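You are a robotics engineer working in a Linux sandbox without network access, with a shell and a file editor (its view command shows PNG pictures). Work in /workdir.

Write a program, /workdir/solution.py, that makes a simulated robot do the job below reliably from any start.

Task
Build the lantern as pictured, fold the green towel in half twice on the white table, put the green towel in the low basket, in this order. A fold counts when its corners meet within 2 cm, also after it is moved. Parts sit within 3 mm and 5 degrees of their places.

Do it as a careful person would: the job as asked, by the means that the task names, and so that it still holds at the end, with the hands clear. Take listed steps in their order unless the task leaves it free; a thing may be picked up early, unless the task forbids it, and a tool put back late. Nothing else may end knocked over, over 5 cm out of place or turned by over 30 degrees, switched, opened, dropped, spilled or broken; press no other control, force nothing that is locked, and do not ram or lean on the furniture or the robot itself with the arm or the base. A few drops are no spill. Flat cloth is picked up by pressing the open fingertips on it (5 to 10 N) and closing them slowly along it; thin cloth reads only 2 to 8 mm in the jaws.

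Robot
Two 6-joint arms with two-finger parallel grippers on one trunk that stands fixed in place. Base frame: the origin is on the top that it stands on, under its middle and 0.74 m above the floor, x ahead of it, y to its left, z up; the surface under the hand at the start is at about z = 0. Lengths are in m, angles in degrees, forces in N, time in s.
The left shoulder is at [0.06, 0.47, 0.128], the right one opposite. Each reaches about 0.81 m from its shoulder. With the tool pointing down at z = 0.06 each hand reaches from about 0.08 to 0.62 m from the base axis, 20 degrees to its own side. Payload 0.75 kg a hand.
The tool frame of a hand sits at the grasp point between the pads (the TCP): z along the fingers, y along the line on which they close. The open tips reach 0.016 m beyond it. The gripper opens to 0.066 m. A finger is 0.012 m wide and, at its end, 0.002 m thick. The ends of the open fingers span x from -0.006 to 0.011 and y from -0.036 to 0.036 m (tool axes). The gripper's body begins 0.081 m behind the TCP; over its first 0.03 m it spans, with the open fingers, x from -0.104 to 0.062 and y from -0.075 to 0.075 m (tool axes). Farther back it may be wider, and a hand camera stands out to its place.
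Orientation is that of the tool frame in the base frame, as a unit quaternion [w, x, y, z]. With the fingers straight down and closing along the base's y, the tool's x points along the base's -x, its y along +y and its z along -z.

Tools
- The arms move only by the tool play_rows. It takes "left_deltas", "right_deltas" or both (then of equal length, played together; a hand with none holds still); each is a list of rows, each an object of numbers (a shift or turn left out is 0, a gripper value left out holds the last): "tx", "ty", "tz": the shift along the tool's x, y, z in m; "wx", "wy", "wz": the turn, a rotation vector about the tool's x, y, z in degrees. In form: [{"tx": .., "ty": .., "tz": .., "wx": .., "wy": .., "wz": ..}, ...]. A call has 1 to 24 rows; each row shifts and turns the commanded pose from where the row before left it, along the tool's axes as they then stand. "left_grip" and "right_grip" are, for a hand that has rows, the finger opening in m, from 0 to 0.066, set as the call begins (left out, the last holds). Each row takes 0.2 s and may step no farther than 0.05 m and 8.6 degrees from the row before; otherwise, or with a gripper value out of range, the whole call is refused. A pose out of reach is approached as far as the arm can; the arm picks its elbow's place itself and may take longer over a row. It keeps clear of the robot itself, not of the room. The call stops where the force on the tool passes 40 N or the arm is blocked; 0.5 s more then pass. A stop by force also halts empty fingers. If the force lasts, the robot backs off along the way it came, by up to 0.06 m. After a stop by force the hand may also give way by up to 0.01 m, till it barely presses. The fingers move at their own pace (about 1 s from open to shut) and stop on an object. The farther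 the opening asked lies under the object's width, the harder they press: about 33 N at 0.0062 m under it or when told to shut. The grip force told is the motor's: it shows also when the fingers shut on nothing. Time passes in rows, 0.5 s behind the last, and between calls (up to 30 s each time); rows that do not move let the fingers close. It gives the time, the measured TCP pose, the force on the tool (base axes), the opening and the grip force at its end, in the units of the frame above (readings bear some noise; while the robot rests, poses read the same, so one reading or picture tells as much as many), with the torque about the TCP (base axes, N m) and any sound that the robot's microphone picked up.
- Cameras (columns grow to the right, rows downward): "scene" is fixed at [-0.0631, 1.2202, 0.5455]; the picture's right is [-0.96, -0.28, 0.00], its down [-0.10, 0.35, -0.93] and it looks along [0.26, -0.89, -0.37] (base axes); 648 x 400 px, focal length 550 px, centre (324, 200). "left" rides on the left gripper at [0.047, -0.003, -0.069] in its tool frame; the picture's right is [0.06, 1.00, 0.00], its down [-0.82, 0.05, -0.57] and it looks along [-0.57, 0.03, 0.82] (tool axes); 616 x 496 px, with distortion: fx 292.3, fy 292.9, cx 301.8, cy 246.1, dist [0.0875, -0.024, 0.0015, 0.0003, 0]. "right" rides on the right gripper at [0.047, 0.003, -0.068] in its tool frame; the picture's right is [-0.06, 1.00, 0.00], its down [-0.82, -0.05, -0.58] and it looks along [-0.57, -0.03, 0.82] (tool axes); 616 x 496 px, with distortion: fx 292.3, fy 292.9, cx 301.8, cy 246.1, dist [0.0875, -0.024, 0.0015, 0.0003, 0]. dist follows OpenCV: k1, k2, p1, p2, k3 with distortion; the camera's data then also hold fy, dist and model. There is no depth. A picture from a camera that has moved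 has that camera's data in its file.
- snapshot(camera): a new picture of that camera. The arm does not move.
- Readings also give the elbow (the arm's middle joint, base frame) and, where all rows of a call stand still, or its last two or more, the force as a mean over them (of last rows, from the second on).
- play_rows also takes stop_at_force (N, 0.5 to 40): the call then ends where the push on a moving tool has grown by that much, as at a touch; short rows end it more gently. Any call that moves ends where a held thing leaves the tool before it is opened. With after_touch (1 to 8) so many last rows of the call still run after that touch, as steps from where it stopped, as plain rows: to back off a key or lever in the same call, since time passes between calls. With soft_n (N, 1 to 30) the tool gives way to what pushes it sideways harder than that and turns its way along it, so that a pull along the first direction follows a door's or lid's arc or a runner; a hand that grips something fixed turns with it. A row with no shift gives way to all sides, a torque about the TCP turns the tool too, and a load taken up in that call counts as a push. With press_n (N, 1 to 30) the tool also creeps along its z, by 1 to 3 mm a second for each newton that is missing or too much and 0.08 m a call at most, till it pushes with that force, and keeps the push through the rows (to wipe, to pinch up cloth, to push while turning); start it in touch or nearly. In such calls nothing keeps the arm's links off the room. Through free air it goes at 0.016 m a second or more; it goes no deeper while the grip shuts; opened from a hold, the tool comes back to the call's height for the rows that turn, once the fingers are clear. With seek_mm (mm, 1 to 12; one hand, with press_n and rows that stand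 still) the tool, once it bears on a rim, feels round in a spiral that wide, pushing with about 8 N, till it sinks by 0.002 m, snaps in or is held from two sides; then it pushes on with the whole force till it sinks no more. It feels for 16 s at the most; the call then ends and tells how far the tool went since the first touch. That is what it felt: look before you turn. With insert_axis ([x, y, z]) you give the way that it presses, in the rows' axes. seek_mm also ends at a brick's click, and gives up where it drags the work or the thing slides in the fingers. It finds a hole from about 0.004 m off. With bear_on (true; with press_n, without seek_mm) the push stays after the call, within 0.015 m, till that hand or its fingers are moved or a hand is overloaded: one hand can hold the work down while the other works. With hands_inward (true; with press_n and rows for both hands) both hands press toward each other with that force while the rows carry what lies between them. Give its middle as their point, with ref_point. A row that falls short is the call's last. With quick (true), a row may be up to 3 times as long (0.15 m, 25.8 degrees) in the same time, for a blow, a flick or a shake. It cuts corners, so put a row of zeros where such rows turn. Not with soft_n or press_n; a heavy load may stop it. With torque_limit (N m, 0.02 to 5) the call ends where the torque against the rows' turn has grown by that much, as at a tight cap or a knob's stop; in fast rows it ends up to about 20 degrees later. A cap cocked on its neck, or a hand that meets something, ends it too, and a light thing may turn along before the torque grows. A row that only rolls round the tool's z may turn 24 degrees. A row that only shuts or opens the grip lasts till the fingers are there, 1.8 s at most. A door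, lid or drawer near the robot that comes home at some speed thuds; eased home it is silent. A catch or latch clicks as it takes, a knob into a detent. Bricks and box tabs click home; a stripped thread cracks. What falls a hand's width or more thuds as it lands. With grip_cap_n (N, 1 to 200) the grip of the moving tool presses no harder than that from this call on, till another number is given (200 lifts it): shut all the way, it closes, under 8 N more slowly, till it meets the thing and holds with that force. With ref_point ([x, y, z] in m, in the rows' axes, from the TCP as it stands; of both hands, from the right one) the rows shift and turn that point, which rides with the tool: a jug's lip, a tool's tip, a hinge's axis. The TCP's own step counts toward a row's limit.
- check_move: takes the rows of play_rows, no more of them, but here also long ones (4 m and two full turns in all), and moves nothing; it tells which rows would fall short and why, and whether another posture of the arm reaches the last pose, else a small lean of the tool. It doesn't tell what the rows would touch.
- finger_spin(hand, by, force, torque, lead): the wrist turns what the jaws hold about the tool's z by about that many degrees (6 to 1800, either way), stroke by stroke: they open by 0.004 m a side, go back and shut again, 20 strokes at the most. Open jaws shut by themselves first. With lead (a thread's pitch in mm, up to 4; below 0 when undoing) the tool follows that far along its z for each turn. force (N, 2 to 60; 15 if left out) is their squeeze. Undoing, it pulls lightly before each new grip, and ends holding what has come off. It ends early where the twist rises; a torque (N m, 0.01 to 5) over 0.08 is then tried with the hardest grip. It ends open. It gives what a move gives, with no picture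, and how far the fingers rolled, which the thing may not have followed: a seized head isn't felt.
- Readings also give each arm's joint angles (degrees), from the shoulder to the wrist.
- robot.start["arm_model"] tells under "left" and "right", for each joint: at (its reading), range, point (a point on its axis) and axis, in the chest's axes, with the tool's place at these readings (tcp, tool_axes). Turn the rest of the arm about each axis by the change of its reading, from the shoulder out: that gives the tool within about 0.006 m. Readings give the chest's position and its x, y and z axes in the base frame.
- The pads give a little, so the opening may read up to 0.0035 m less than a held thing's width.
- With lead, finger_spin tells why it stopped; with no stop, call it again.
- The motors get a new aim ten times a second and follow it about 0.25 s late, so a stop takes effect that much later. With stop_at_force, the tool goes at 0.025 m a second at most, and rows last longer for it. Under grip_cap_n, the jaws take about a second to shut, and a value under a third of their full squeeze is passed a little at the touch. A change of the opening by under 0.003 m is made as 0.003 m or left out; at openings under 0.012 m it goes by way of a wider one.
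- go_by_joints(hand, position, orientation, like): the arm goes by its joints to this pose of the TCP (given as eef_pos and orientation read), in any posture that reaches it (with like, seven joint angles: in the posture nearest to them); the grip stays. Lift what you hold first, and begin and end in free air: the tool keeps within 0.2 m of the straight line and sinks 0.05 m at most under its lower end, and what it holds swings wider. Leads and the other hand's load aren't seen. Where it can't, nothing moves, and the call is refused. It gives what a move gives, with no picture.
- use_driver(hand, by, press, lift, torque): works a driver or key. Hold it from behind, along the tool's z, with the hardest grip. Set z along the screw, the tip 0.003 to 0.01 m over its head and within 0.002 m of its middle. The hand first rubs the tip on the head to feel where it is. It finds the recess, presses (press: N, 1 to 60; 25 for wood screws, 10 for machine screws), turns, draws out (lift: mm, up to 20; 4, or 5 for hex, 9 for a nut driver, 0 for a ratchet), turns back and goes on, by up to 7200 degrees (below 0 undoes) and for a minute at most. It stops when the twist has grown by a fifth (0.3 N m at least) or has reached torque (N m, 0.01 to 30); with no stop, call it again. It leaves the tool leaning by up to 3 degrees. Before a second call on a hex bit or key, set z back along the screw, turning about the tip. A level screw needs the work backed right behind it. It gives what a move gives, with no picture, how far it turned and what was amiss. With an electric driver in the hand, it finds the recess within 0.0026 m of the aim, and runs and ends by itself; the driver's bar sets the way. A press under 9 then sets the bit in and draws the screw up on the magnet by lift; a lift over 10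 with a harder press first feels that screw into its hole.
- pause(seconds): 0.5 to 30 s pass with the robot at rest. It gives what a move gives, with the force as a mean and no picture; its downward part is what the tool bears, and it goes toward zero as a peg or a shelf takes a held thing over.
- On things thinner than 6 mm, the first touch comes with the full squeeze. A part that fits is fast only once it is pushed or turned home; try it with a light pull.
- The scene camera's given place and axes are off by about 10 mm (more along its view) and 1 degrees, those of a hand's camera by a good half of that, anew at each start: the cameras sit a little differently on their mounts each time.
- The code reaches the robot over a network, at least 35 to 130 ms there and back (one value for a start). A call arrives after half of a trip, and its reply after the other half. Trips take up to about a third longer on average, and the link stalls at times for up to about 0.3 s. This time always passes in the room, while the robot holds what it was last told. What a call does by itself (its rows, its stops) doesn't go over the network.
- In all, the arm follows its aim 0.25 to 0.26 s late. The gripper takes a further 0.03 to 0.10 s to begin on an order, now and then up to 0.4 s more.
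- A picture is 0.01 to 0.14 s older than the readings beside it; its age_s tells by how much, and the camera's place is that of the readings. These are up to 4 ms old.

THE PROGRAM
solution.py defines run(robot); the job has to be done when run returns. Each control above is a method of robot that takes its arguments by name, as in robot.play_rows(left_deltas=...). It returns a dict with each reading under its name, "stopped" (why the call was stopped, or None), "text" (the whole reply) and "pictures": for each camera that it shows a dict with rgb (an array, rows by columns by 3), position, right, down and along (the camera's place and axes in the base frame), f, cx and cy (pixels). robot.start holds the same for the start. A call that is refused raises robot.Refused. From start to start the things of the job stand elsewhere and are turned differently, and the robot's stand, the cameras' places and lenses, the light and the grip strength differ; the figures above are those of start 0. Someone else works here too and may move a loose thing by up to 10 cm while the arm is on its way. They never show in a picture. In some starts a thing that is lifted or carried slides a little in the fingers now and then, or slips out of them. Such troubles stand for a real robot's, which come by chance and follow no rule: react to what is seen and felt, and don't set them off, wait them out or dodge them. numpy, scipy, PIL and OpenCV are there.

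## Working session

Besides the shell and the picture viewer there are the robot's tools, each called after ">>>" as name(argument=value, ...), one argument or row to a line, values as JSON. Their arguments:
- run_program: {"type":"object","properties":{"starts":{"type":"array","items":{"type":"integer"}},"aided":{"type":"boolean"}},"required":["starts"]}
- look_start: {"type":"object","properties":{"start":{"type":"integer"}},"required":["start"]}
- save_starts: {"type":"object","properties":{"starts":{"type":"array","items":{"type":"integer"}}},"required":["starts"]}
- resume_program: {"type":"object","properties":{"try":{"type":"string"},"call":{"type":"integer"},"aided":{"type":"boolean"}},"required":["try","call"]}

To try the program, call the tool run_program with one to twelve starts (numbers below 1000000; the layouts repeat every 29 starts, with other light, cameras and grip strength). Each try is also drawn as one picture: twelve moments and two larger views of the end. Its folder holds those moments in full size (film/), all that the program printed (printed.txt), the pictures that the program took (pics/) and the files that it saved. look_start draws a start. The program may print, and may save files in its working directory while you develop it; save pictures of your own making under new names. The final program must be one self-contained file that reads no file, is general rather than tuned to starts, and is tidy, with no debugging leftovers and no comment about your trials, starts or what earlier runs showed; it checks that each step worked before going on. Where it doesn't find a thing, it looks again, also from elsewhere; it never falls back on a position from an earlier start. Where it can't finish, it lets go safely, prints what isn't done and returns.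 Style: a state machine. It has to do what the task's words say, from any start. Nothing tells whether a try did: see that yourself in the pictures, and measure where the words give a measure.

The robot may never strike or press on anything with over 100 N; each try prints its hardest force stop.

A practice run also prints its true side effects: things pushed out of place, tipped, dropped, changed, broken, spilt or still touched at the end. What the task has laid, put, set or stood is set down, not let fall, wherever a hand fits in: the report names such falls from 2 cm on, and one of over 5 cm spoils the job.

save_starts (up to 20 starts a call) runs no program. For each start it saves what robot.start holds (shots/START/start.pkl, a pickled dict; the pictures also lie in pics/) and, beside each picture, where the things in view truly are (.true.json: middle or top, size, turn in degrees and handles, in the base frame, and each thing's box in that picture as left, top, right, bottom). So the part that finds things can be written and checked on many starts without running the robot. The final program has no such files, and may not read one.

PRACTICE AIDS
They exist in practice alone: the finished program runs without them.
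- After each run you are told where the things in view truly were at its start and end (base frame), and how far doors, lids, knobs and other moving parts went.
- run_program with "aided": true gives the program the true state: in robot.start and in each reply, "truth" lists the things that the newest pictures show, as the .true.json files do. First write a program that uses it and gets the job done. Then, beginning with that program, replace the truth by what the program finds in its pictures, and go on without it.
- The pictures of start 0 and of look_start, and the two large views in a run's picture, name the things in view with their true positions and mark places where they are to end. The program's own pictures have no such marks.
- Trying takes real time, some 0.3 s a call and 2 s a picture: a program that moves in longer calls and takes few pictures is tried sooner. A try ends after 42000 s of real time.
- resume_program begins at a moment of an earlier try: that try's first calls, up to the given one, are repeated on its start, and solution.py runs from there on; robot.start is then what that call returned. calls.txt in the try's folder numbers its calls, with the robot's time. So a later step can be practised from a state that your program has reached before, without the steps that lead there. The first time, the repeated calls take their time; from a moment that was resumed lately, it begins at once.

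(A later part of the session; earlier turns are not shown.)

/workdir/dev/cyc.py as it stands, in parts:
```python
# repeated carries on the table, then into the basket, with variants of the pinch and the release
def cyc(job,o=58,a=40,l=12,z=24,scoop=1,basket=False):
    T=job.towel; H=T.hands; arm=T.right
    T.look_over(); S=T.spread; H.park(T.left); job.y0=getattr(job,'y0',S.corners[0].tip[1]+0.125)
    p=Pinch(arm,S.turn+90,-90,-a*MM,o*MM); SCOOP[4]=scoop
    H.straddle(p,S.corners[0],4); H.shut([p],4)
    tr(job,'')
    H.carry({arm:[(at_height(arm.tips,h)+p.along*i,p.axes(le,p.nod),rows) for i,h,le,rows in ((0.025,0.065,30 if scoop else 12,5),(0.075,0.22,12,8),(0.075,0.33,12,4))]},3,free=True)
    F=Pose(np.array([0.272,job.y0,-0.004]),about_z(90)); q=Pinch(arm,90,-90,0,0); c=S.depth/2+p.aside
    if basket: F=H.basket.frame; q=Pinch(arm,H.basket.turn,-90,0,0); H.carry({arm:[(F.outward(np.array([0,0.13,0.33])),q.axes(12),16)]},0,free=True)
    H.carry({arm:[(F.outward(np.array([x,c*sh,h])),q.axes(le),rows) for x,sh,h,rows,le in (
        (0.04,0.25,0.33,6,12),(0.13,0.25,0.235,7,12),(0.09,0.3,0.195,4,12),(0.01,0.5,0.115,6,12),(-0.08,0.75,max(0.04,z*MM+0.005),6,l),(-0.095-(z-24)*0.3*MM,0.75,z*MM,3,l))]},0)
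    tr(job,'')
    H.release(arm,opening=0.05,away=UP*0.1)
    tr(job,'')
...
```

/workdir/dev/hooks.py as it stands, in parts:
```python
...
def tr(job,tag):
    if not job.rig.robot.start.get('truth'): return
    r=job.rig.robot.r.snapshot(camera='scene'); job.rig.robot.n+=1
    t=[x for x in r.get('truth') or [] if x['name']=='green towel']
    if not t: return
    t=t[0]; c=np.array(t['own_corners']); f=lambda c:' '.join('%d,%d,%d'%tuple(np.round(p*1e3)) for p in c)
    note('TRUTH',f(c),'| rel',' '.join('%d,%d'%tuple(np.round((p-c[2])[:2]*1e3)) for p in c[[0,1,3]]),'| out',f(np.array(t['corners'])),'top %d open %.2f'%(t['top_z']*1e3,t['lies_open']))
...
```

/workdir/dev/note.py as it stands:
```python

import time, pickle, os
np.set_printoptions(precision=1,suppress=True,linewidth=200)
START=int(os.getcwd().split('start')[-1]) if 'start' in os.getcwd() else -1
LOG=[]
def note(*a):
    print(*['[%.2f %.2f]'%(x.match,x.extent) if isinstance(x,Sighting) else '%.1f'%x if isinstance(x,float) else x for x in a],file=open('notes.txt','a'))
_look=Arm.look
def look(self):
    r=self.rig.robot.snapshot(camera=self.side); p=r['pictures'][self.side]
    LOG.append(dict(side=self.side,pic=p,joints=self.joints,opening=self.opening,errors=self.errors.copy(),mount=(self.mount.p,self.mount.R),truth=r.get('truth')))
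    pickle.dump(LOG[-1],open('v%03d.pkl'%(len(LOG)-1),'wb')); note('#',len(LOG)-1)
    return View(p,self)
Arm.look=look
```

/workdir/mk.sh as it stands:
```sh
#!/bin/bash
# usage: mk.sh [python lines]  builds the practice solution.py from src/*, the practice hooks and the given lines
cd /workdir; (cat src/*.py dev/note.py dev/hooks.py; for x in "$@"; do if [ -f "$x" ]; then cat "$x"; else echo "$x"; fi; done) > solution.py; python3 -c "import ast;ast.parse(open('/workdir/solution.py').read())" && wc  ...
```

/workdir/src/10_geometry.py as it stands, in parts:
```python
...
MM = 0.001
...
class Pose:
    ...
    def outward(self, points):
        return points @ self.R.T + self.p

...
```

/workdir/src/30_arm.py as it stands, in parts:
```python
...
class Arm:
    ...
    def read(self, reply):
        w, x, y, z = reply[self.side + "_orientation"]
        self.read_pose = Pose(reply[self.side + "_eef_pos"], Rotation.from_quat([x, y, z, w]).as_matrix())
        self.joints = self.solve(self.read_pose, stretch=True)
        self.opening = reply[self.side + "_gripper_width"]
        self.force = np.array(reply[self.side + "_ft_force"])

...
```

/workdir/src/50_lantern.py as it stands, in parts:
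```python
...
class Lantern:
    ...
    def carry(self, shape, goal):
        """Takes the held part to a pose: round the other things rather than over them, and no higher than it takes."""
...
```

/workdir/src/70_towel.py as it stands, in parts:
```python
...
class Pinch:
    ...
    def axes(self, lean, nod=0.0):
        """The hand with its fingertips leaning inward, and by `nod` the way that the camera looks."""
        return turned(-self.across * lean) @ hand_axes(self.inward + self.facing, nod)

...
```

```bash
cd /workdir; python3 dev/cy.py 089; grep -h "^stage" runs/089*/notes.txt | tr '\n' ' ' | sed 's/stage//g'; grep -h TRUTH runs/089*/notes.txt | cut -d'|' -f1,3 | cut -c1-70 | tail -12
```

```text
130 5,8 5,7 9,-1 D 2,3 -2,-6 -11,-11 w13 z 10 5 29 46 | a30 z55
130 7,11 3,1 -2,-12 D -8,-7 -10,-8 -13,-10 w11 z 9 14 44 45 | a30 z55 l35
130 -1,4 -7,-7 -15,-22 D 3,1 -1,-9 1,-14 w11 z 8 9 46 48 | a30 z40 l-15
130 2,5 -8,-16 -14,-36 D 19,-4 24,2 23,3 w10 z 4 9 41 34 | a30 z75 l20 b1
 44:F1:h2.4  34:F0:h3.2  21:F8:h4.2  13:F-0:h4.4  44:F0:h2.9  34:F1:h2.9  21:F8:h3.6  11:F0:h6.2  46:F7:h2.8  32:F4:h4.0  21:F8:h3.6  11:F4:h6.9  44:F2:h2.3  33:F2:h2.7  21:F16:h3.6  10:F2:h5.8 TRUTH 215,-165,53 221,-169,54 222,-166,82 222,-152,90 | out 200,18,7 2
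TRUTH 218,-205,3 225,-216,5 221,-206,16 216,-193,22 | out 200,18,7 225
TRUTH 221,-169,9 228,-179,14 234,-188,44 232,-179,45 | out 197,12,8 23
TRUTH 219,-156,41 221,-166,54 225,-173,84 226,-164,83 | out 179,8,4 22
TRUTH 233,-213,3 232,-217,8 226,-206,18 218,-191,22 | out 179,8,5 232,
TRUTH 241,-175,8 239,-184,9 223,-184,46 228,-174,48 | out 178,3,5 228,
TRUTH 231,-164,38 227,-161,47 211,-129,67 219,-121,60 | out 191,15,15 
TRUTH 228,-219,3 230,-224,8 220,-203,17 214,-183,22 | out 191,15,14 23
TRUTH 238,-190,4 239,-193,9 221,-184,41 221,-172,34 | out 190,10,16 22
TRUTH 267,-428,74 265,-420,76 280,-407,102 302,-413,93 | out 268,-400,
TRUTH 227,-387,20 226,-408,41 241,-403,24 260,-396,28 | out 227,-387,2
TRUTH 227,-387,20 226,-408,41 241,-403,24 260,-396,28 | out 227,-387,2
```

```bash
cd /workdir; python3 - <<'E'
s=open('dev/cyc.py').read()
s=s.replace("scoop=1,basket=False","scoop=1,D=0,basket=False")
a=s.index("    H.carry({arm:[(F.outward(np.array([x,c*sh,h]))"); b=s.index("    tr(job,'')\n    H.release")
s=s[:a]+'''    d=D*MM
    H.carry({arm:[(F.outward(np.array([x,c*sh,h])),q.axes(le),rows) for x,sh,h,rows,le in (
        (0.04+d,0.25,0.33,6,12),(0.13+d,0.25,0.235,7,12),(0.09+d,0.3,0.195,4,12),(0.01+d,0.5,0.115,6,12),(-0.08+d,0.75,0.04,6,l),(-0.095+d,0.75,z*MM,3,l),(-0.095,0.75,z*MM,1+D//10,l))]},0)
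'''+s[b:]
open('dev/cyc.py','w').write(s)
open('dev/f2.py','w').write('''
ORDER=[179,184,173,174,175,176,177,178,180,181,182,183]
_i=ORDER.index(START)
_all=[dict(D=D,z=z,a=a,scoop=s,o=60) for s in (1,0) for a in (25,45) for z in (14,24) for D in (0,45)]
_r=np.random.RandomState(_i//4).permutation(16)
VARIANTS=[dict(_all[k]) for k in _r[_i%4*4:_i%4*4+4]]; VARIANTS[-1]['basket']=1
BAIL=3; MEND=True
''')
E
./mk.sh dev/cyc.py dev/f2.py; python3 -c "print([s%29 for s in [179,184,173,174,175,176,177,178,180,181,182,183]])"
```

```text
2156 solution.py
[5, 10, 28, 0, 1, 2, 3, 4, 6, 7, 8, 9]
```

>>> run_program(
  starts=[179,184,173,174,175,176,177,178,180,181,182,183],
  aided=true,
)

```text
start 179: the program ran to its end; ended at 818 s after 473 calls; force stops 0; side effects: none; picture: runs/090_start179/film.png
truly, at the start (base frame, m): lantern foot middle [0.224, 0.239, 0.015], turned 168.0 degrees; lantern cup middle [0.195, 0.448, 0.007], turned 112.0 degrees; lantern tealight middle [0.483, 0.372, 0.009], turned -81.0 degrees; lantern glass middle [0.462, 0.284, 0.035], turned 114.0 degrees; lantern band middle [0.557, 0.319, 0.008], turned -179.0 degrees; lantern crown middle [0.346, 0.543, 0.013], turned 6.0 degrees; green towel middle [0.371, -0.012, 0.004], its own corners [[0.237, -0.246, 0.003], [0.378, -0.121, 0.008], [0.489, 0.23, 0.003], [0.402, 0.047, 0.008]], 81% lying open; white table top [0.35, 0.0, 0.0], turned -90.0 degrees; low basket top [0.383, -0.358, 0.004], turned -89.0 degrees; leaflet middle [0.64, -0.022, 0.133], turned -95.0 degrees; laundry powder box middle [0.7, 0.35, 0.118], turned -90.0 degrees; parts bin middle [0.65, 0.56, 0.063], turned -90.0 degrees; low basket middle [0.383, -0.358, 0.034], turned -89.0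 degrees
truly, at the end (base frame, m): lantern foot middle [0.462, 0.514, 0.015], turned 139.0 degrees; lantern glass middle [0.462, 0.514, 0.059], turned 55.0 degrees; lantern band middle [0.463, 0.514, 0.032], turned -166.0 degrees; lantern crown middle [0.461, 0.515, 0.1], turned 82.0 degrees; green towel middle [0.373, -0.344, 0.021], its own corners [[0.381, -0.273, 0.056], [0.262, -0.299, 0.007], [0.239, -0.302, 0.007], [0.238, -0.302, 0.016]], 25% lying open; white table top [0.35, 0.0, 0.0], turned -90.0 degrees; low basket top [0.384, -0.363, 0.004], turned -88.0 degrees; low basket middle [0.384, -0.363, 0.034], turned -88.0 degrees; parts bin middle [0.395, -0.56, 0.063], turned -90.0 degrees; lid middle [0.7, -0.35, 0.249], turned -90.0 degrees; fabric softener middle [0.7, -0.35, 0.132], turned -90.0 degrees; laundry powder box middle [0.7, 0.35, 0.118], turned -90.0 degrees
Done.

start 184: the program ran to its end; ended at 305 s after 171 calls; force stops 0; side effects: none; picture: runs/090_start184/film.png
truly, at the start (base frame, m): lantern foot middle [0.25, 0.448, 0.015], turned -96.0 degrees; lantern cup middle [0.178, 0.316, 0.007], turned -46.0 degrees; lantern tealight middle [0.347, 0.594, 0.009], turned -167.0 degrees; lantern glass middle [0.366, 0.498, 0.035], turned 93.0 degrees; lantern band middle [0.582, 0.505, 0.008], turned 28.0 degrees; lantern crown middle [0.404, 0.37, 0.013], turned 5.0 degrees; green towel middle [0.371, 0.088, 0.004], its own corners [[0.237, -0.146, 0.003], [0.378, -0.021, 0.008], [0.489, 0.33, 0.003], [0.402, 0.147, 0.008]], 81% lying open; white table top [0.35, 0.1, 0.0], turned -90.0 degrees; parts bin middle [0.395, -0.46, 0.063], turned -90.0 degrees; low basket middle [0.366, -0.256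, 0.034], turned -89.0 degrees; parts bin middle [0.65, -0.46, 0.063], turned -90.0 degrees; lid middle [0.7, -0.25, 0.249], turned -90.0 degrees; fabric softener middle [0.7, -0.25, 0.132], turned -90.0 degrees; laundry powder box middle [0.7, 0.45, 0.118], turned -90.0 degrees
truly, at the end (base frame, m): lantern foot middle [0.239, 0.632, 0.015], turned -47.0 degrees; lantern glass middle [0.238, 0.632, 0.059], turned 128.0 degrees; lantern band middle [0.572, 0.47, 0.008], turned 29.0 degrees; lantern crown middle [0.404, 0.37, 0.013], turned 5.0 degrees; green towel middle [0.371, 0.088, 0.004], its own corners [[0.237, -0.146, 0.003], [0.378, -0.021, 0.008], [0.489, 0.33, 0.003], [0.402, 0.147, 0.008]], 81% lying open; white table top [0.35, 0.1, 0.0], turned -90.0 degrees; low basket top [0.366, -0.256, 0.004], turned -89.0 degrees; laundry powder box middle [0.7, 0.45, 0.118], turned -90.0 degrees; low basket middle [0.366, -0.256, 0.034], turned -89.0 degrees; parts bin middle [0.65, 0.66, 0.063], turned -90.0 degrees; parts bin middle [0.395, -0.46, 0.063], turned -90.0 degrees
truly, parts that move: washing machine start button slides from 0 (shut) to 2 (open) mm: -0 at the start, -0 to -0 on the way, -0 at the end; washing machine power button slides from 0 (shut) to 2 (open) mm: -0 at the start, -0 to -0 on the way, -0 at the end
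pick_part: the fingers have missed the band
pick_part: the fingers have missed the band
pick_part: the fingers have missed the band
pick_part: the fingers have missed the band
pick_part: the band has been moved
pick_part: the band has been moved

start 173: the program ran to its end; ended at 872 s after 495 calls; force stops 0; side effects: none; picture: runs/090_start173/film.png
truly, at the start (base frame, m): lantern foot middle [0.198, 0.095, 0.015], turned -130.0 degrees; lantern cup middle [0.166, 0.304, 0.007], turned 25.0 degrees; lantern tealight middle [0.39, 0.308, 0.009], turned 101.0 degrees; lantern glass middle [0.399, 0.39, 0.035], turned -9.0 degrees; lantern band middle [0.545, 0.275, 0.008], turned -8.0 degrees; lantern crown middle [0.272, 0.411, 0.013], turned 103.0 degrees; green towel middle [0.371, -0.112, 0.004], its own corners [[0.238, -0.346, 0.003], [0.378, -0.221, 0.008], [0.489, 0.13, 0.003], [0.402, -0.053, 0.008]], 81% lying open; white table top [0.35, -0.1, 0.0], turned -90.0 degrees; low basket top [0.39, -0.456, 0.004], turned -88.0 degrees; leaflet middle [0.65, -0.078, 0.133], turned -91.0 degrees; low basket middle [0.39, -0.456, 0.034], turned -88.0 degrees; laundry powder box middle [0.7, 0.25, 0.118], turned -90.0 degrees
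truly, at the end (base frame, m): lantern glass middle [0.467, 0.479, 0.059], turned -85.0 degrees; lantern band middle [0.468, 0.478, 0.032], turned -65.0 degrees; lantern crown middle [0.467, 0.479, 0.1], turned 30.0 degrees; green towel middle [0.381, -0.44, 0.022], its own corners [[0.342, -0.459, 0.007], [0.266, -0.422, 0.007], [0.243, -0.393, 0.007], [0.241, -0.397, 0.012]], 26% lying open; white table top [0.35, -0.1, 0.0], turned -90.0 degrees; low basket top [0.39, -0.456, 0.004], turned -88.0 degrees; low basket middle [0.39, -0.456, 0.034], turned -88.0 degrees; parts bin middle [0.395, -0.66, 0.063], turned -90.0 degrees; parts bin middle [0.65, 0.46, 0.063], turned -90.0 degrees; fabric softener middle [0.7, -0.45, 0.132], turned -90.0 degrees
truly, parts that move: washing machine start button slides from 0 (shut) to 2 (open) mm: -0 at the start, -0 to -0 on the way, -0 at the end
pick_part: the cup has been moved
check_fold: the corners do not meet
open_fold: the left hand cannot reach [ 0.2 -0.2  0.1]
check_fold: the corners do not meet
open_fold: the left hand cannot reach [ 0.2 -0.2  0.1]
Done.

start 174: the program ran to its end; ended at 834 s after 511 calls; force stops 0; side effects: none; picture: runs/090_start174/film.png
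truly, at the start (base frame, m): lantern foot middle [0.202, 0.163, 0.015], turned 112.0 degrees; lantern cup middle [0.057, 0.283, 0.007], turned -40.0 degrees; lantern tealight middle [0.357, 0.383, 0.009], turned 27.0 degrees; lantern glass middle [0.532, 0.204, 0.035], turned 68.0 degrees; lantern band middle [0.513, 0.323, 0.008], turned -103.0 degrees; lantern crown middle [0.386, 0.216, 0.013], turned -1.0 degrees; green towel middle [0.397, -0.118, 0.004], its own corners [[0.275, -0.356, 0.003], [0.409, -0.228, 0.008], [0.504, 0.129, 0.003], [0.426, -0.058, 0.008]], 81% lying open; white table top [0.35, -0.1, 0.0], turned -90.0 degrees; low basket top [0.383, -0.454, 0.004], turned -89.0 degrees; leaflet middle [0.645, -0.074, 0.133], turned -91.0 degrees; low basket middle [0.383, -0.454, 0.034], turned -89.0 degrees
truly, at the end (base frame, m): lantern foot middle [0.437, 0.457, 0.015], turned 126.0 degrees; lantern glass middle [0.437, 0.457, 0.059], turned 45.0 degrees; lantern band middle [0.437, 0.457, 0.032], turned -62.0 degrees; lantern crown middle [0.437, 0.458, 0.1], turned -15.0 degrees; green towel middle [0.38, -0.454, 0.018], its own corners [[0.458, -0.363, 0.022], [0.284, -0.388, 0.007], [0.254, -0.381, 0.009], [0.255, -0.381, 0.015]], 29% lying open; white table top [0.35, -0.1, 0.0], turned -90.0 degrees; low basket top [0.383, -0.454, 0.004], turned -89.0 degrees; low basket middle [0.383, -0.454, 0.034], turned -89.0 degrees; parts bin middle [0.395, -0.66, 0.063], turned -90.0 degrees; lid middle [0.7, -0.45, 0.249], turned -90.0 degrees; parts bin middle [0.65, 0.46, 0.063], turned -90.0 degrees; fabric softener middle [0.7, -0.45, 0.132], turned -90.0 degrees
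truly, parts that move: washing machine start button slides from 0 (shut) to 2 (open) mm: -0 at the start, -0 to -0 on the way, -0 at the end
check_part: the tealight does not sit in its place
check_part: the tealight does not sit in its place
pick_part: a finger has come down on the glass
Done.

start 175: the program ran to its end; ended at 802 s after 479 calls; force stops 0; side effects: none; picture: runs/090_start175/film.png
truly, at the start (base frame, m): lantern foot middle [0.278, 0.164, 0.015], turned -119.0 degrees; lantern cup middle [0.156, 0.237, 0.007], turned 17.0 degrees; lantern tealight middle [0.168, 0.359, 0.009], turned 9.0 degrees; lantern glass middle [0.491, 0.194, 0.035], turned 159.0 degrees; lantern band middle [0.36, 0.308, 0.008], turned 86.0 degrees; lantern crown middle [0.021, 0.215, 0.013], turned 52.0 degrees; green towel middle [0.391, -0.103, 0.004], its own corners [[0.258, -0.337, 0.003], [0.399, -0.212, 0.008], [0.509, 0.139, 0.003], [0.422, -0.044, 0.008]], 81% lying open; white table top [0.35, -0.1, 0.0], turned -90.0 degrees; low basket top [0.365, -0.463, 0.004], turned -88.0 degrees; leaflet middle [0.645, -0.083, 0.133], turned -91.0 degrees; laundry powder box middle [0.7, 0.25, 0.118], turned -90.0 degrees; parts bin middle [0.65, 0.46, 0.063], turned -90.0 degrees; low basket middle [0.365, -0.463, 0.034], turned -88.0 degrees
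truly, at the end (base frame, m): lantern foot middle [0.334, 0.428, 0.015], turned -72.0 degrees; lantern glass middle [0.335, 0.428, 0.059], turned 165.0 degrees; lantern band middle [0.335, 0.428, 0.032], turned 105.0 degrees; lantern crown middle [0.335, 0.429, 0.1], turned 142.0 degrees; green towel middle [0.351, -0.46, 0.022], its own corners [[0.392, -0.371, 0.007], [0.226, -0.425, 0.007], [0.225, -0.413, 0.013], [0.228, -0.411, 0.018]], 25% lying open; white table top [0.35, -0.1, 0.0], turned -90.0 degrees; low basket top [0.365, -0.463, 0.004], turned -88.0 degrees; low basket middle [0.365, -0.463, 0.034], turned -88.0 degrees; parts bin middle [0.395, -0.66, 0.063], turned -90.0 degrees; lid middle [0.7, -0.45, 0.249], turned -90.0 degrees; parts bin middle [0.65, 0.46, 0.063], turned -90.0 degrees; fabric softener middle [0.7, -0.45, 0.132], turned -90.0 degrees
truly, parts that move: washing machine start button slides from 0 (shut) to 2 (open) mm: -0 at the start, -0 to -0 on the way, -0 at the end
survey: some of the lantern's parts are not in sight
Done.

start 176: the program ran to its end; ended at 712 s after 429 calls; force stops 0; side effects: none; picture: runs/090_start176/film.png
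truly, at the start (base frame, m): lantern foot middle [0.176, 0.269, 0.015], turned -8.0 degrees; lantern cup middle [0.418, 0.377, 0.007], turned -84.0 degrees; lantern tealight middle [0.264, 0.118, 0.009], turned -103.0 degrees; lantern glass middle [0.32, 0.317, 0.035], turned 168.0 degrees; lantern band middle [0.5, 0.286, 0.008], turned 100.0 degrees; lantern crown middle [0.318, 0.463, 0.013], turned -140.0 degrees; green towel middle [0.327, -0.092, 0.004], its own corners [[0.229, -0.343, 0.003], [0.35, -0.199, 0.008], [0.408, 0.164, 0.003], [0.349, -0.029, 0.008]], 81% lying open; white table top [0.35, -0.1, 0.0], turned -90.0 degrees; low basket top [0.388, -0.462, 0.004], turned -91.0 degrees; leaflet middle [0.626, -0.094, 0.133], turned -92.0 degrees; low basket middle [0.388, -0.462, 0.034], turned -91.0 degrees; laundry powder box middle [0.7, 0.25, 0.118], turned -90.0 degrees
truly, at the end (base frame, m): lantern foot middle [0.453, 0.48, 0.015], turned -46.0 degrees; lantern glass middle [0.453, 0.481, 0.059], turned 108.0 degrees; lantern band middle [0.454, 0.48, 0.032], turned 40.0 degrees; lantern crown middle [0.454, 0.481, 0.1], turned 136.0 degrees; green towel middle [0.211, 0.179, 0.02], its own corners [[0.204, 0.013, 0.004], [0.162, 0.285, 0.026], [0.148, 0.27, 0.044], [0.164, 0.298, 0.044]], 24% lying open; white table top [0.35, -0.1, 0.0], turned -90.0 degrees; low basket top [0.388, -0.462, 0.004], turned -91.0 degrees; low basket middle [0.388, -0.462, 0.034], turned -91.0 degrees; parts bin middle [0.395, -0.66, 0.063], turned -90.0 degrees
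truly, parts that move: washing machine start button slides from 0 (shut) to 2 (open) mm: -0 at the start, -0 to -0 on the way, -0 at the end
pick_part: the fingers have missed the band
pick_part: stopped in row 3 (left hand): the held thing left the tool
check_fold: the corners do not meet
check_fold: a corner of the fold is not to be seen
check_fold: a corner of the fold is not to be seen
check_fold: a corner of the fold is not to be seen

start 177: the program ran to its end; ended at 744 s after 438 calls; force stops 0; side effects: none; picture: runs/090_start177/film.png
truly, at the start (base frame, m): lantern foot middle [0.16, 0.188, 0.015], turned -140.0 degrees; lantern cup middle [0.196, 0.399, 0.007], turned -122.0 degrees; lantern tealight middle [0.301, 0.423, 0.009], turned 57.0 degrees; lantern glass middle [0.573, 0.171, 0.035], turned -159.0 degrees; lantern band middle [0.435, 0.294, 0.008], turned 22.0 degrees; lantern crown middle [0.373, 0.164, 0.013], turned -96.0 degrees; green towel middle [0.371, -0.112, 0.004], its own corners [[0.237, -0.346, 0.003], [0.378, -0.221, 0.008], [0.489, 0.13, 0.003], [0.402, -0.053, 0.008]], 81% lying open; white table top [0.35, -0.1, 0.0], turned -90.0 degrees; low basket top [0.398, -0.463, 0.004], turned -91.0 degrees; laundry powder box middle [0.7, 0.25, 0.118], turned -90.0 degrees; leaflet middle [0.647, -0.104, 0.133], turned -94.0 degrees; parts bin middle [0.65, 0.46, 0.063], turned -90.0 degrees
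truly, at the end (base frame, m): lantern foot middle [0.404, 0.417, 0.015], turned -77.0 degrees; lantern glass middle [0.405, 0.417, 0.059], turned -127.0 degrees; lantern band middle [0.405, 0.418, 0.032], turned 37.0 degrees; lantern crown middle [0.405, 0.418, 0.1], turned -59.0 degrees; green towel middle [0.397, -0.386, 0.031], its own corners [[0.43, -0.214, 0.003], [0.387, -0.238, 0.003], [0.257, -0.402, 0.007], [0.272, -0.393, 0.013]], 31% lying open; white table top [0.35, -0.1, 0.0], turned -90.0 degrees; low basket top [0.398, -0.463, 0.004], turned -91.0 degrees; low basket middle [0.398, -0.463, 0.034], turned -91.0 degrees; parts bin middle [0.395, -0.66, 0.063], turned -90.0 degrees; lid middle [0.7, -0.45, 0.249], turned -90.0 degrees; parts bin middle [0.65, 0.46, 0.063], turned -90.0 degrees; fabric softener middle [0.7, -0.45, 0.132], turned -90.0 degrees
truly, parts that move: washing machine start button slides from 0 (shut) to 2 (open) mm: -0 at the start, -0 to -0 on the way, -0 at the end
Done.

start 178: the program ran to its end; ended at 857 s after 504 calls; force stops 1, the hardest at 52 N; side effects: none; picture: runs/090_start178/film.png
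truly, at the start (base frame, m): lantern foot middle [0.289, 0.175, 0.015], turned -179.0 degrees; lantern cup middle [0.455, 0.324, 0.007], turned 58.0 degrees; lantern tealight middle [0.44, 0.204, 0.009], turned 66.0 degrees; lantern glass middle [0.55, 0.311, 0.035], turned 105.0 degrees; lantern band middle [0.069, 0.245, 0.008], turned 104.0 degrees; lantern crown middle [0.239, 0.35, 0.013], turned -5.0 degrees; green towel middle [0.405, -0.105, 0.004], its own corners [[0.269, -0.337, 0.003], [0.411, -0.214, 0.008], [0.526, 0.136, 0.003], [0.437, -0.046, 0.008]], 81% lying open; white table top [0.35, -0.1, 0.0], turned -90.0 degrees; low basket top [0.455, -0.468, 0.004], turned -91.0 degrees; leaflet middle [0.66, -0.116, 0.133], turned -89.0 degrees; low basket middle [0.455, -0.468, 0.034], turned -91.0 degrees; laundry powder box middle [0.7, 0.25, 0.118], turned -90.0 degrees
truly, at the end (base frame, m): lantern foot middle [0.335, 0.427, 0.015], turned -135.0 degrees; lantern glass middle [0.335, 0.428, 0.059], turned 105.0 degrees; lantern band middle [0.336, 0.428, 0.032], turned -175.0 degrees; lantern crown middle [0.335, 0.428, 0.1], turned 33.0 degrees; green towel middle [0.452, -0.457, 0.019], its own corners [[0.502, -0.397, 0.008], [0.323, -0.4, 0.007], [0.338, -0.393, 0.014], [0.347, -0.386, 0.019]], 26% lying open; white table top [0.35, -0.1, 0.0], turned -90.0 degrees; low basket top [0.455, -0.468, 0.004], turned -91.0 degrees; low basket middle [0.455, -0.468, 0.034], turned -91.0 degrees; parts bin middle [0.395, -0.66, 0.063], turned -90.0 degrees; parts bin middle [0.65, 0.46, 0.063], turned -90.0 degrees; fabric softener middle [0.7, -0.45, 0.132], turned -90.0 degrees
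truly, parts that move: washing machine start button slides from 0 (shut) to 2 (open) mm: -0 at the start, -0 to -0 on the way, -0 at the end
pick_part: the crown is not held as it should be
put_back: stopped in row 1 (left hand): the held thing left the tool
fold_once: the fingers have missed the towel
fold_twice: stopped in row 4 (left hand): the force on the tool passed its limit at 52 N (the readings are from after the stop)
Done.

start 180: the program ran to its end; ended at 736 s after 451 calls; force stops 0; side effects: none; picture: runs/090_start180/film.png
truly, at the start (base frame, m): lantern foot middle [0.349, 0.246, 0.015], turned 161.0 degrees; lantern cup middle [0.263, 0.349, 0.007], turned 180.0 degrees; lantern tealight middle [0.229, 0.44, 0.009], turned -58.0 degrees; lantern glass middle [0.45, 0.497, 0.035], turned 28.0 degrees; lantern band middle [0.503, 0.371, 0.008], turned 5.0 degrees; lantern crown middle [0.37, 0.379, 0.013], turned -78.0 degrees; green towel middle [0.371, -0.062, 0.004], its own corners [[0.238, -0.296, 0.003], [0.378, -0.171, 0.008], [0.489, 0.18, 0.003], [0.402, -0.003, 0.008]], 81% lying open; white table top [0.35, -0.05, 0.0], turned -90.0 degrees; low basket top [0.432, -0.413, 0.004], turned -90.0 degrees; leaflet middle [0.635, -0.053, 0.133], turned -92.0 degrees; laundry powder box middle [0.7, 0.3, 0.118], turned -90.0 degrees; low basket middle [0.432, -0.413, 0.034], turned -90.0 degrees; parts bin middle [0.65, 0.51, 0.063], turned -90.0 degrees
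truly, at the end (base frame, m): lantern foot middle [0.328, 0.491, 0.015], turned -157.0 degrees; lantern glass middle [0.328, 0.491, 0.059], turned -12.0 degrees; lantern band middle [0.328, 0.491, 0.032], turned 93.0 degrees; lantern crown middle [0.328, 0.491, 0.1], turned -47.0 degrees; green towel middle [0.431, -0.402, 0.019], its own corners [[0.526, -0.323, 0.037], [0.322, -0.334, 0.007], [0.29, -0.346, 0.007], [0.31, -0.349, 0.022]], 28% lying open; white table top [0.35, -0.05, 0.0], turned -90.0 degrees; low basket top [0.432, -0.413, 0.004], turned -90.0 degrees; low basket middle [0.432, -0.413, 0.034], turned -90.0 degrees; parts bin middle [0.395, -0.61, 0.063], turned -90.0 degrees; lid middle [0.7, -0.4, 0.249], turned -90.0 degrees; fabric softener middle [0.7, -0.4, 0.132], turned -90.0 degrees; parts bin middle [0.65, 0.51, 0.063], turned -90.0 degrees; laundry powder box middle [0.7, 0.3, 0.118], turned -90.0 degrees
truly, parts that move: washing machine start button slides from 0 (shut) to 2 (open) mm: -0 at the start, -0 to -0 on the way, -0 at the end
Done.

start 181: the program ran to its end; ended at 821 s after 473 calls; force stops 0; side effects: none; picture: runs/090_start181/film.png
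truly, at the start (base frame, m): lantern foot middle [0.139, 0.131, 0.015], turned 148.0 degrees; lantern cup middle [0.267, 0.408, 0.007], turned -86.0 degrees; lantern tealight middle [0.35, 0.235, 0.009], turned -60.0 degrees; lantern glass middle [0.539, 0.197, 0.035], turned 154.0 degrees; lantern band middle [0.445, 0.315, 0.008], turned 156.0 degrees; green towel middle [0.371, -0.112, 0.004], its own corners [[0.237, -0.346, 0.003], [0.378, -0.221, 0.008], [0.489, 0.13, 0.003], [0.402, -0.053, 0.008]], 81% lying open; white table top [0.35, -0.1, 0.0], turned -90.0 degrees; low basket top [0.407, -0.45, 0.004], turned -89.0 degrees; leaflet middle [0.653, -0.1, 0.133], turned -87.0 degrees; laundry powder box middle [0.7, 0.25, 0.118], turned -90.0 degrees; low basket middle [0.407, -0.45, 0.034], turned -89.0 degrees
truly, at the end (base frame, m): lantern foot middle [0.378, 0.422, 0.015], turned -143.0 degrees; lantern glass middle [0.379, 0.423, 0.059], turned 150.0 degrees; lantern band middle [0.379, 0.422, 0.032], turned 171.0 degrees; lantern crown middle [0.38, 0.423, 0.1], turned 125.0 degrees; green towel middle [0.387, -0.372, 0.027], its own corners [[0.321, -0.221, 0.003], [0.308, -0.291, 0.003], [0.282, -0.388, 0.007], [0.268, -0.404, 0.007]], 32% lying open; white table top [0.35, -0.1, 0.0], turned -90.0 degrees; low basket top [0.407, -0.45, 0.004], turned -89.0 degrees; low basket middle [0.407, -0.45, 0.034], turned -89.0 degrees; parts bin middle [0.395, -0.66, 0.063], turned -90.0 degrees; lid middle [0.7, -0.45, 0.249], turned -90.0 degrees; washing machine start button middle [0.214, 0.745, 0.021], slid to -0.0 (shut 0.0, open 0.002); parts bin middle [0.65, 0.46, 0.063], turned -90.0 degrees; fabric softener middle [0.7, -0.45, 0.132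], turned -90.0 degrees
truly, parts that move: washing machine start button slides from 0 (shut) to 2 (open) mm: -0 at the start, -0 to -0 on the way, -0 at the end
pick_part: the glass has been moved
Done.

start 182: the program ran to its end; ended at 696 s after 425 calls; force stops 0; side effects: none; picture: runs/090_start182/film.png
truly, at the start (base frame, m): lantern foot middle [0.117, 0.14, 0.015], turned 4.0 degrees; lantern cup middle [0.349, 0.216, 0.007], turned -60.0 degrees; lantern tealight middle [0.499, 0.31, 0.009], turned -14.0 degrees; lantern glass middle [0.501, 0.219, 0.035], turned 113.0 degrees; lantern band middle [0.291, 0.386, 0.008], turned 102.0 degrees; lantern crown middle [0.021, 0.237, 0.013], turned -83.0 degrees; green towel middle [0.343, -0.126, 0.004], its own corners [[0.21, -0.36, 0.003], [0.351, -0.235, 0.008], [0.461, 0.116, 0.003], [0.374, -0.067, 0.008]], 81% lying open; white table top [0.35, -0.1, 0.0], turned -90.0 degrees; low basket top [0.459, -0.453, 0.004], turned -87.0 degrees; leaflet middle [0.638, -0.085, 0.133], turned -92.0 degrees; laundry powder box middle [0.7, 0.25, 0.118], turned -90.0 degrees; low basket middle [0.459, -0.453, 0.034], turned -87.0 degrees
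truly, at the end (base frame, m): lantern foot middle [0.405, 0.435, 0.015], turned 80.0 degrees; lantern glass middle [0.405, 0.435, 0.059], turned 138.0 degrees; lantern band middle [0.405, 0.434, 0.032], turned 116.0 degrees; lantern crown middle [0.405, 0.436, 0.1], turned 11.0 degrees; green towel middle [0.265, -0.081, 0.015], its own corners [[0.149, -0.136, 0.007], [0.21, -0.213, 0.003], [0.218, -0.188, 0.009], [0.207, -0.182, 0.036]], 28% lying open; white table top [0.35, -0.1, 0.0], turned -90.0 degrees; low basket top [0.459, -0.453, 0.004], turned -87.0 degrees; low basket middle [0.459, -0.453, 0.034], turned -87.0 degrees; parts bin middle [0.395, -0.66, 0.063], turned -90.0 degrees; lid middle [0.7, -0.45, 0.249], turned -90.0 degrees; parts bin middle [0.65, 0.46, 0.063], turned -90.0 degrees; fabric softener middle [0.7, -0.45, 0.132], turned -90.0 degrees
truly, parts that move: washing machine start button slides from 0 (shut) to 2 (open) mm: -0 at the start, -0 to -0 on the way, -0 at the end
pick_part: the band is not held as it should be
Done.

start 183: the program ran to its end; ended at 979 s after 583 calls; force stops 0; side effects: none; picture: runs/090_start183/film.png
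truly, at the start (base frame, m): lantern foot middle [0.141, 0.184, 0.015], turned -78.0 degrees; lantern cup middle [0.386, 0.445, 0.007], turned -2.0 degrees; lantern tealight middle [0.081, 0.289, 0.009], turned 32.0 degrees; lantern glass middle [0.552, 0.216, 0.035], turned -13.0 degrees; lantern band middle [0.272, 0.33, 0.008], turned -168.0 degrees; lantern crown middle [0.343, 0.22, 0.013], turned 152.0 degrees; green towel middle [0.371, -0.112, 0.004], its own corners [[0.237, -0.346, 0.003], [0.378, -0.221, 0.008], [0.489, 0.13, 0.003], [0.402, -0.053, 0.008]], 81% lying open; white table top [0.35, -0.1, 0.0], turned -90.0 degrees; laundry powder box middle [0.7, 0.25, 0.118], turned -90.0 degrees; leaflet middle [0.656, -0.125, 0.133], turned -90.0 degrees; low basket middle [0.389, -0.456, 0.034], turned -91.0 degrees; parts bin middle [0.65, 0.46, 0.063], turned -90.0 degrees
truly, at the end (base frame, m): lantern foot middle [0.272, 0.451, 0.015], turned -11.0 degrees; lantern glass middle [0.273, 0.451, 0.059], turned 30.0 degrees; lantern band middle [0.272, 0.45, 0.032], turned -142.0 degrees; lantern crown middle [0.272, 0.451, 0.1], turned -173.0 degrees; green towel middle [0.255, -0.046, 0.017], its own corners [[0.193, -0.159, 0.003], [0.223, -0.187, 0.003], [0.137, -0.097, 0.006], [0.168, -0.002, 0.003]], 28% lying open; white table top [0.35, -0.1, 0.0], turned -90.0 degrees; low basket top [0.389, -0.456, 0.004], turned -91.0 degrees; low basket middle [0.389, -0.456, 0.034], turned -91.0 degrees; parts bin middle [0.395, -0.66, 0.063], turned -90.0 degrees; lid middle [0.7, -0.45, 0.249], turned -90.0 degrees; parts bin middle [0.65, 0.46, 0.063], turned -90.0 degrees; fabric softener middle [0.7, -0.45, 0.132], turned -90.0 degrees
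truly, parts that move: washing machine start button slides from 0 (shut) to 2 (open) mm: -0 at the start, -0 to -0 on the way, -0 at the end
pick_part: the fingers have missed the band
pick_part: the fingers have missed the band
find_basket: the basket is not in sight
find_basket: the basket is not in sight
check_fold: the corners do not meet
fold_twice: the fingers have missed the towel
check_fold: a corner of the fold is not to be seen
Done.
```

```bash
cd /workdir; python3 dev/cy.py 090; python3 dev/st.py 090 | grep -v "cyc\|pick_up" | cut -c1-150
```

```text
173 0,7 7,16 12,-1 D 44,208 38,212 33,214 w8 z 3 29 48 45 | D0 z24 a25 s0 o60
173 44,215 45,228 45,213 D -7,-14 -9,-10 -6,1 w8 z 11 3 43 54 | D45 z24 a45 s1 o60
173 37,201 36,218 39,214 D 75,-77 60,-100 55,-98 w9 z 8 13 13 55 | D45 z24 a45 s0 o60
173 112,124 96,118 94,116 D -149,-48 -162,-19 -156,-15 w10 z 3 14 15 50 | D45 z24 a25 s0 o60 b1
174 5,5 7,20 9,6 D 66,186 59,184 55,187 w8 z 17 25 29 45 | D45 z24 a25 s1 o60
174 71,191 66,204 64,193 D -22,-33 -20,-42 -25,-27 w8 z 8 11 10 42 | D0 z14 a25 s1 o60
174 49,158 46,162 39,166 D 7,15 7,37 12,31 w8 z 3 3 11 58 | D45 z14 a45 s1 o60
174 56,173 53,199 51,197 D -31,1 -35,5 -33,6 w9 z 17 17 8 49 | D0 z14 a45 s0 o60 b1
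175 0,5 2,6 6,-4 D -3,6 -6,5 -10,7 w10 z 17 20 12 44 | D45 z24 a25 s1 o60
175 -3,11 -4,11 -4,3 D 67,167 59,164 57,170 w15 z 11 29 42 61 | D45 z14 a45 s0 o60
175 64,178 55,175 53,173 D 11,13 7,12 6,12 w14 z 16 4 35 49 | D45 z24 a45 s1 o60
175 75,191 62,187 59,185 D -21,-25 -20,-20 -19,-21 w11 z 11 11 20 48 | D0 z24 a25 s1 o60 b1
177 -3,6 -1,17 0,4 D 59,155 51,154 47,150 w8 z 3 24 40 53 | D0 z24 a45 s0 o60
177 56,161 50,171 47,154 D -15,-34 25,-28 15,-16 w7 z 3 7 10 40 | D0 z14 a25 s1 o60
177 41,127 75,143 62,138 D 34,11 25,26 23,13 w9 z 3 20 13 53 | D45 z24 a45 s0 o60
177 75,138 100,169 85,151 D -51,-95 88,4 94,7 w7 z 3 3 15 48 | D45 z14 a25 s0 o60 b1
178 2,8 3,3 3,-4 D -9,-11 -10,-1 -12,4 w11 z 3 9 42 47 | D0 z14 a25 s0 o60
178 -7,-3 -7,2 -9,0 D 7,15 -2,1 -4,-2 w14 z 24 29 56 64 | D0 z14 a45 s0 o60
178 0,12 -9,3 -13,-2 D 2,4 3,4 2,5 w14 z 12 16 43 47 | D45 z24 a25 s0 o60
178 2,16 -6,7 -11,3 D 1,163 2,157 0,152 w9 z 17 12 42 50 | D45 z14 a45 s1 o60 b1
179 4,8 5,16 7,9 D 59,194 59,200 53,205 w8 z 9 10 15 47 | D45 z14 a25 s1 o60
179 63,202 64,216 60,214 D -8,-5 -12,-6 -16,-7 w12 z 12 9 36 43 | D0 z24 a45 s1 o60
179 55,197 52,210 44,207 D 21,-40 24,-38 26,-34 w13 z 8 4 17 54 | D0 z14 a25 s0 o60
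179 76,157 76,172 70,173 D -50,-38 -47,-30 -41,-30 w8 z 20 6 19 60 | D45 z14 a25 s0 o60 b1
180 0,11 10,32 18,14 D 34,135 34,148 31,151 w8 z 3 4 14 49 | D0 z14 a45 s0 o60
180 34,146 44,180 49,165 D 0,19 -2,16 -2,14 w7 z 3 11 6 46 | D0 z14 a45 s1 o60
180 34,165 42,196 47,179 D 10,12 10,10 7,10 w7 z 3 12 8 49 | D45 z14 a45 s1 o60
180 44,177 52,206 54,189 D -33,27 -29,30 -28,27 w8 z 4 20 10 39 | D0 z14 a25 s1 o60 b1
181 7,11 11,14 19,6 D 70,167 73,166 70,168 w11 z 13 29 46 47 | D45 z14 a25 s0 o60
181 77,178 84,180 89,174 D 20,29 15,40 9,46 w8 z 18 14 22 45 | D45 z24 a25 s1 o60
181 97,207 99,220 98,220 D -19,-35 -18,-29 -21,-31 w7 z 7 27 43 55 | D45 z14 a25 s1 o60
181 78,172 81,191 77,189 D -8,-159 86,-152 106,-136 w12 z 3 6 31 48 | D0 z24 a25 s0 o60 b1
182 2,6 3,17 4,4 D 46,166 41,179 39,179 w8 z 3 7 12 47 | D45 z24 a45 s1 o60
182 48,172 44,196 43,183 D 13,-95 25,-144 15,-137 w8 z 15 3 9 47 | D0 z24 a45 s0 o60
   182 TROUBLE a corner of the towel is not where it was
183 8,9 -30,-217 -11,-38 D 9,11 -20,61 -17,-213 w7 z 11 9 16 13 | D0 z24 a45 s1 o60
183 17,20 -50,-156 -28,-251 D -8,1 -29,32 -11,36 w6 z 3 3 3 3 | D45 z24 a45 s0 o60
183 9,21 -79,-124 -39,-215 D 21,-27 21,63 12,60 w11 z 26 16 3 3 | D45 z14 a45 s0 o60
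   183 TROUBLE a corner of the towel is not where it was
start173 ! open(l3.8 18) open(r3.5 9) slid(9)
   fold_once@277 F5 F11 w3.8/4.2 g-1,-1 g-2,-9 | 1-0 0,-7 2-3 -8,-11 top 23  seen 2,1 -1,-5  seen -4,-7 -2,-8
   fold_twice@327 F-2 w8.0 g-1,-7 | 0,-7 7,-16 12,1 MAX 17 top 36  seen -4,25 3,6
   open_fold@360 !the left hand cannot reach [0.2! | 0,-7 7,-16 12,1 MAX 17 top 36 let_(36)  seen -4,27 -4,27
   open_fold@374 !the left hand cannot reach [0.2! | 0,-7 7,-16 12,1 MAX 17 top 36 let_(36)  seen -4,23 -4,23
start174 !!! open(l3.9 18) open(r3.6 28) slid(16)
   fold_once@321 F6 F9 w7.0/4.2 g-7,1 g0,-6 | 1-0 5,-5 2-3 -5,-8 top 22  seen 4,0 4,-2  seen -3,-6 -1,-6
   fold_twice@365 F17 w9.1 g-7,8 | 5,-5 7,-20 9,-6 MAX 21 top 52  seen -1,22 6,3
start175 ! open(l4.8 18) open(r3.6 34) slid(12)
   fold_once@302 F10 F11 w8.4/4.8 g-10,-1 g-2,-4 | 1-0 0,-5 2-3 -7,-8 top 23  seen 2,2 3,-2  seen -2,-6 -1,-6
   fold_twice@344 F11 w11.0 g-4,10 | 0,-5 2,-6 6,4 MAX 10 top 38  seen 2,19 4,12
start176 !! open(l5.7 18) open(r3.6 10) slid(10)
   fold_once@292 F10 F9 w7.7/4.0 g-10,1 g1,-9 | 1-0 2,-4 2-3 -4,-7 top 22  seen 4,0 5,0  seen -1,-5 0,-3
   fold_twice@341 F-2 w9.5 g2,-5 | 1,-4 9,-18 10,-1 MAX 20 top 52  seen -4,27 7,5
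   open_fold@374 l8.1 | -42,272 -56,258 -40,285 MAX 287 top 73 let_(!a corner of the fold is not to b! 73) let_(!a corner of the fold is not to b! 73)
start177  open(l4.0 18) open(r4.2 15) slid(12)
   fold_once@256 F10 F12 w6.2/4.2 g-3,-1 g2,0 | 1-0 -4,-6 2-3 -5,-10 top 22  seen 2,0 2,-3  seen -2,-8 -2,-8
   fold_twice@299 F-2 w9.1 g3,-5 | -3,-6 -1,-17 0,-4 MAX 17 top 43  seen 1,20 5,8
start178 !! open(l4.4 18) open(r5.5 8) slid(8)
   fold_once@277 F7 F2 w8.6/0.0 !the fingers have missed the towe! | 1-0 268,7 2-3 280,-3 top 23 let_(14)
   fold_once@309 F12 F9 w8.2/6.7 g-7,-3 g-11,-4 | 1-0 2,-8 2-3 -5,-12 top 21  seen 1,1 5,-8  seen -4,-10 0,-9
   fold_twice@354 F9 !stopped in row 4 (left hand): th! | 1,-8 -13,442 4,451 MAX 459 top 27 let_(21)
   fold_twice@380 F8 w12.5 g2,2 | 2,-8 3,-3 3,4 MAX 12 top 39  seen 1,14 1,11
start179  open(l4.0 18) open(r5.4 11) slid(10)
   fold_once@279 F4 F12 w7.4/4.3 g-6,-3 g0,-1 | 1-0 3,-8 2-3 -5,-10 top 21  seen 3,0 6,-7  seen -3,-8 0,-8
   fold_twice@328 F3 w10.4 g-3,-1 | 4,-8 5,-16 7,-9 MAX 16 top 40  seen 1,14 3,3
start180  open(l4.6 18) open(r3.9 13) slid(9)
   fold_once@264 F9 F8 w4.1/4.1 g0,-4 g-1,-1 | 1-0 2,-10 2-3 -10,-12 top 23  seen 4,0 2,-8  seen -6,-11 -2,-14
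   fold_twice@309 F-0 w7.8 g-4,-5 | 0,-11 10,-32 18,-14 MAX 33 top 34  seen 10,21 19,4
start181 ! open(l0.0 l0.0 l5.0 18) open(r4.3 10) slid(10)
   fold_once@285 F10 F10 w8.2/5.0 g-7,0 g-0,-5 | 1-0 7,-11 2-3 -9,-15 top 22  seen 6,1 8,-10  seen -5,-13 -3,-13
   fold_twice@334 F3 w11.8 g-3,-0 | 7,-11 11,-14 19,-6 MAX 19 top 41  seen 9,19 16,7
start182 ! open(l0.0 l0.0 l5.1 18) open(r3.6 10) slid(10)
   fold_once@289 F12 F12 w8.3/4.4 g-10,5 g-0,3 | 1-0 1,-6 2-3 -3,-9 top 21  seen 2,0 5,-6  seen -1,-7 1,-6
   fold_twice@334 F4 w9.9 g-2,-2 | 2,-6 3,-17 4,-4 MAX 17 top 47  seen -1,21 3,5
start183 !! open(!the basket is not in sight! !the basket is not in sight! l3.9 18) open(r3.9 9) slid(9)
   fold_once@318 F10 F10 w7.5/4.7 g-8,-4 g1,-11 | 1-0 8,-11 2-3 -7,-14 top 24  seen 7,1 8,-9  seen -5,-12 -6,-13
   fold_twice@361 F2 w7.8 g1,-4 | 8,-12 11,-23 15,-4 MAX 25 top 46  seen 2,27 15,10
   open_fold@391 l7.5 | 7,-10 -4,388 14,409 MAX 419 top 41 slid(41)
   fold_twice@439 F4 w0.0 !the fingers have missed the towe! | 8,-10 -42,370 -19,402 MAX 412 top 43 let_(38)
   fold_twice@462 F4 w3.1 g-0,-0 | 8,-9 -30,217 -11,38 MAX 229 top 51 let_(!a corner of the fold is not to b! 51)  seen 5,8 8,-3
start184 !!!!!! END end
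```

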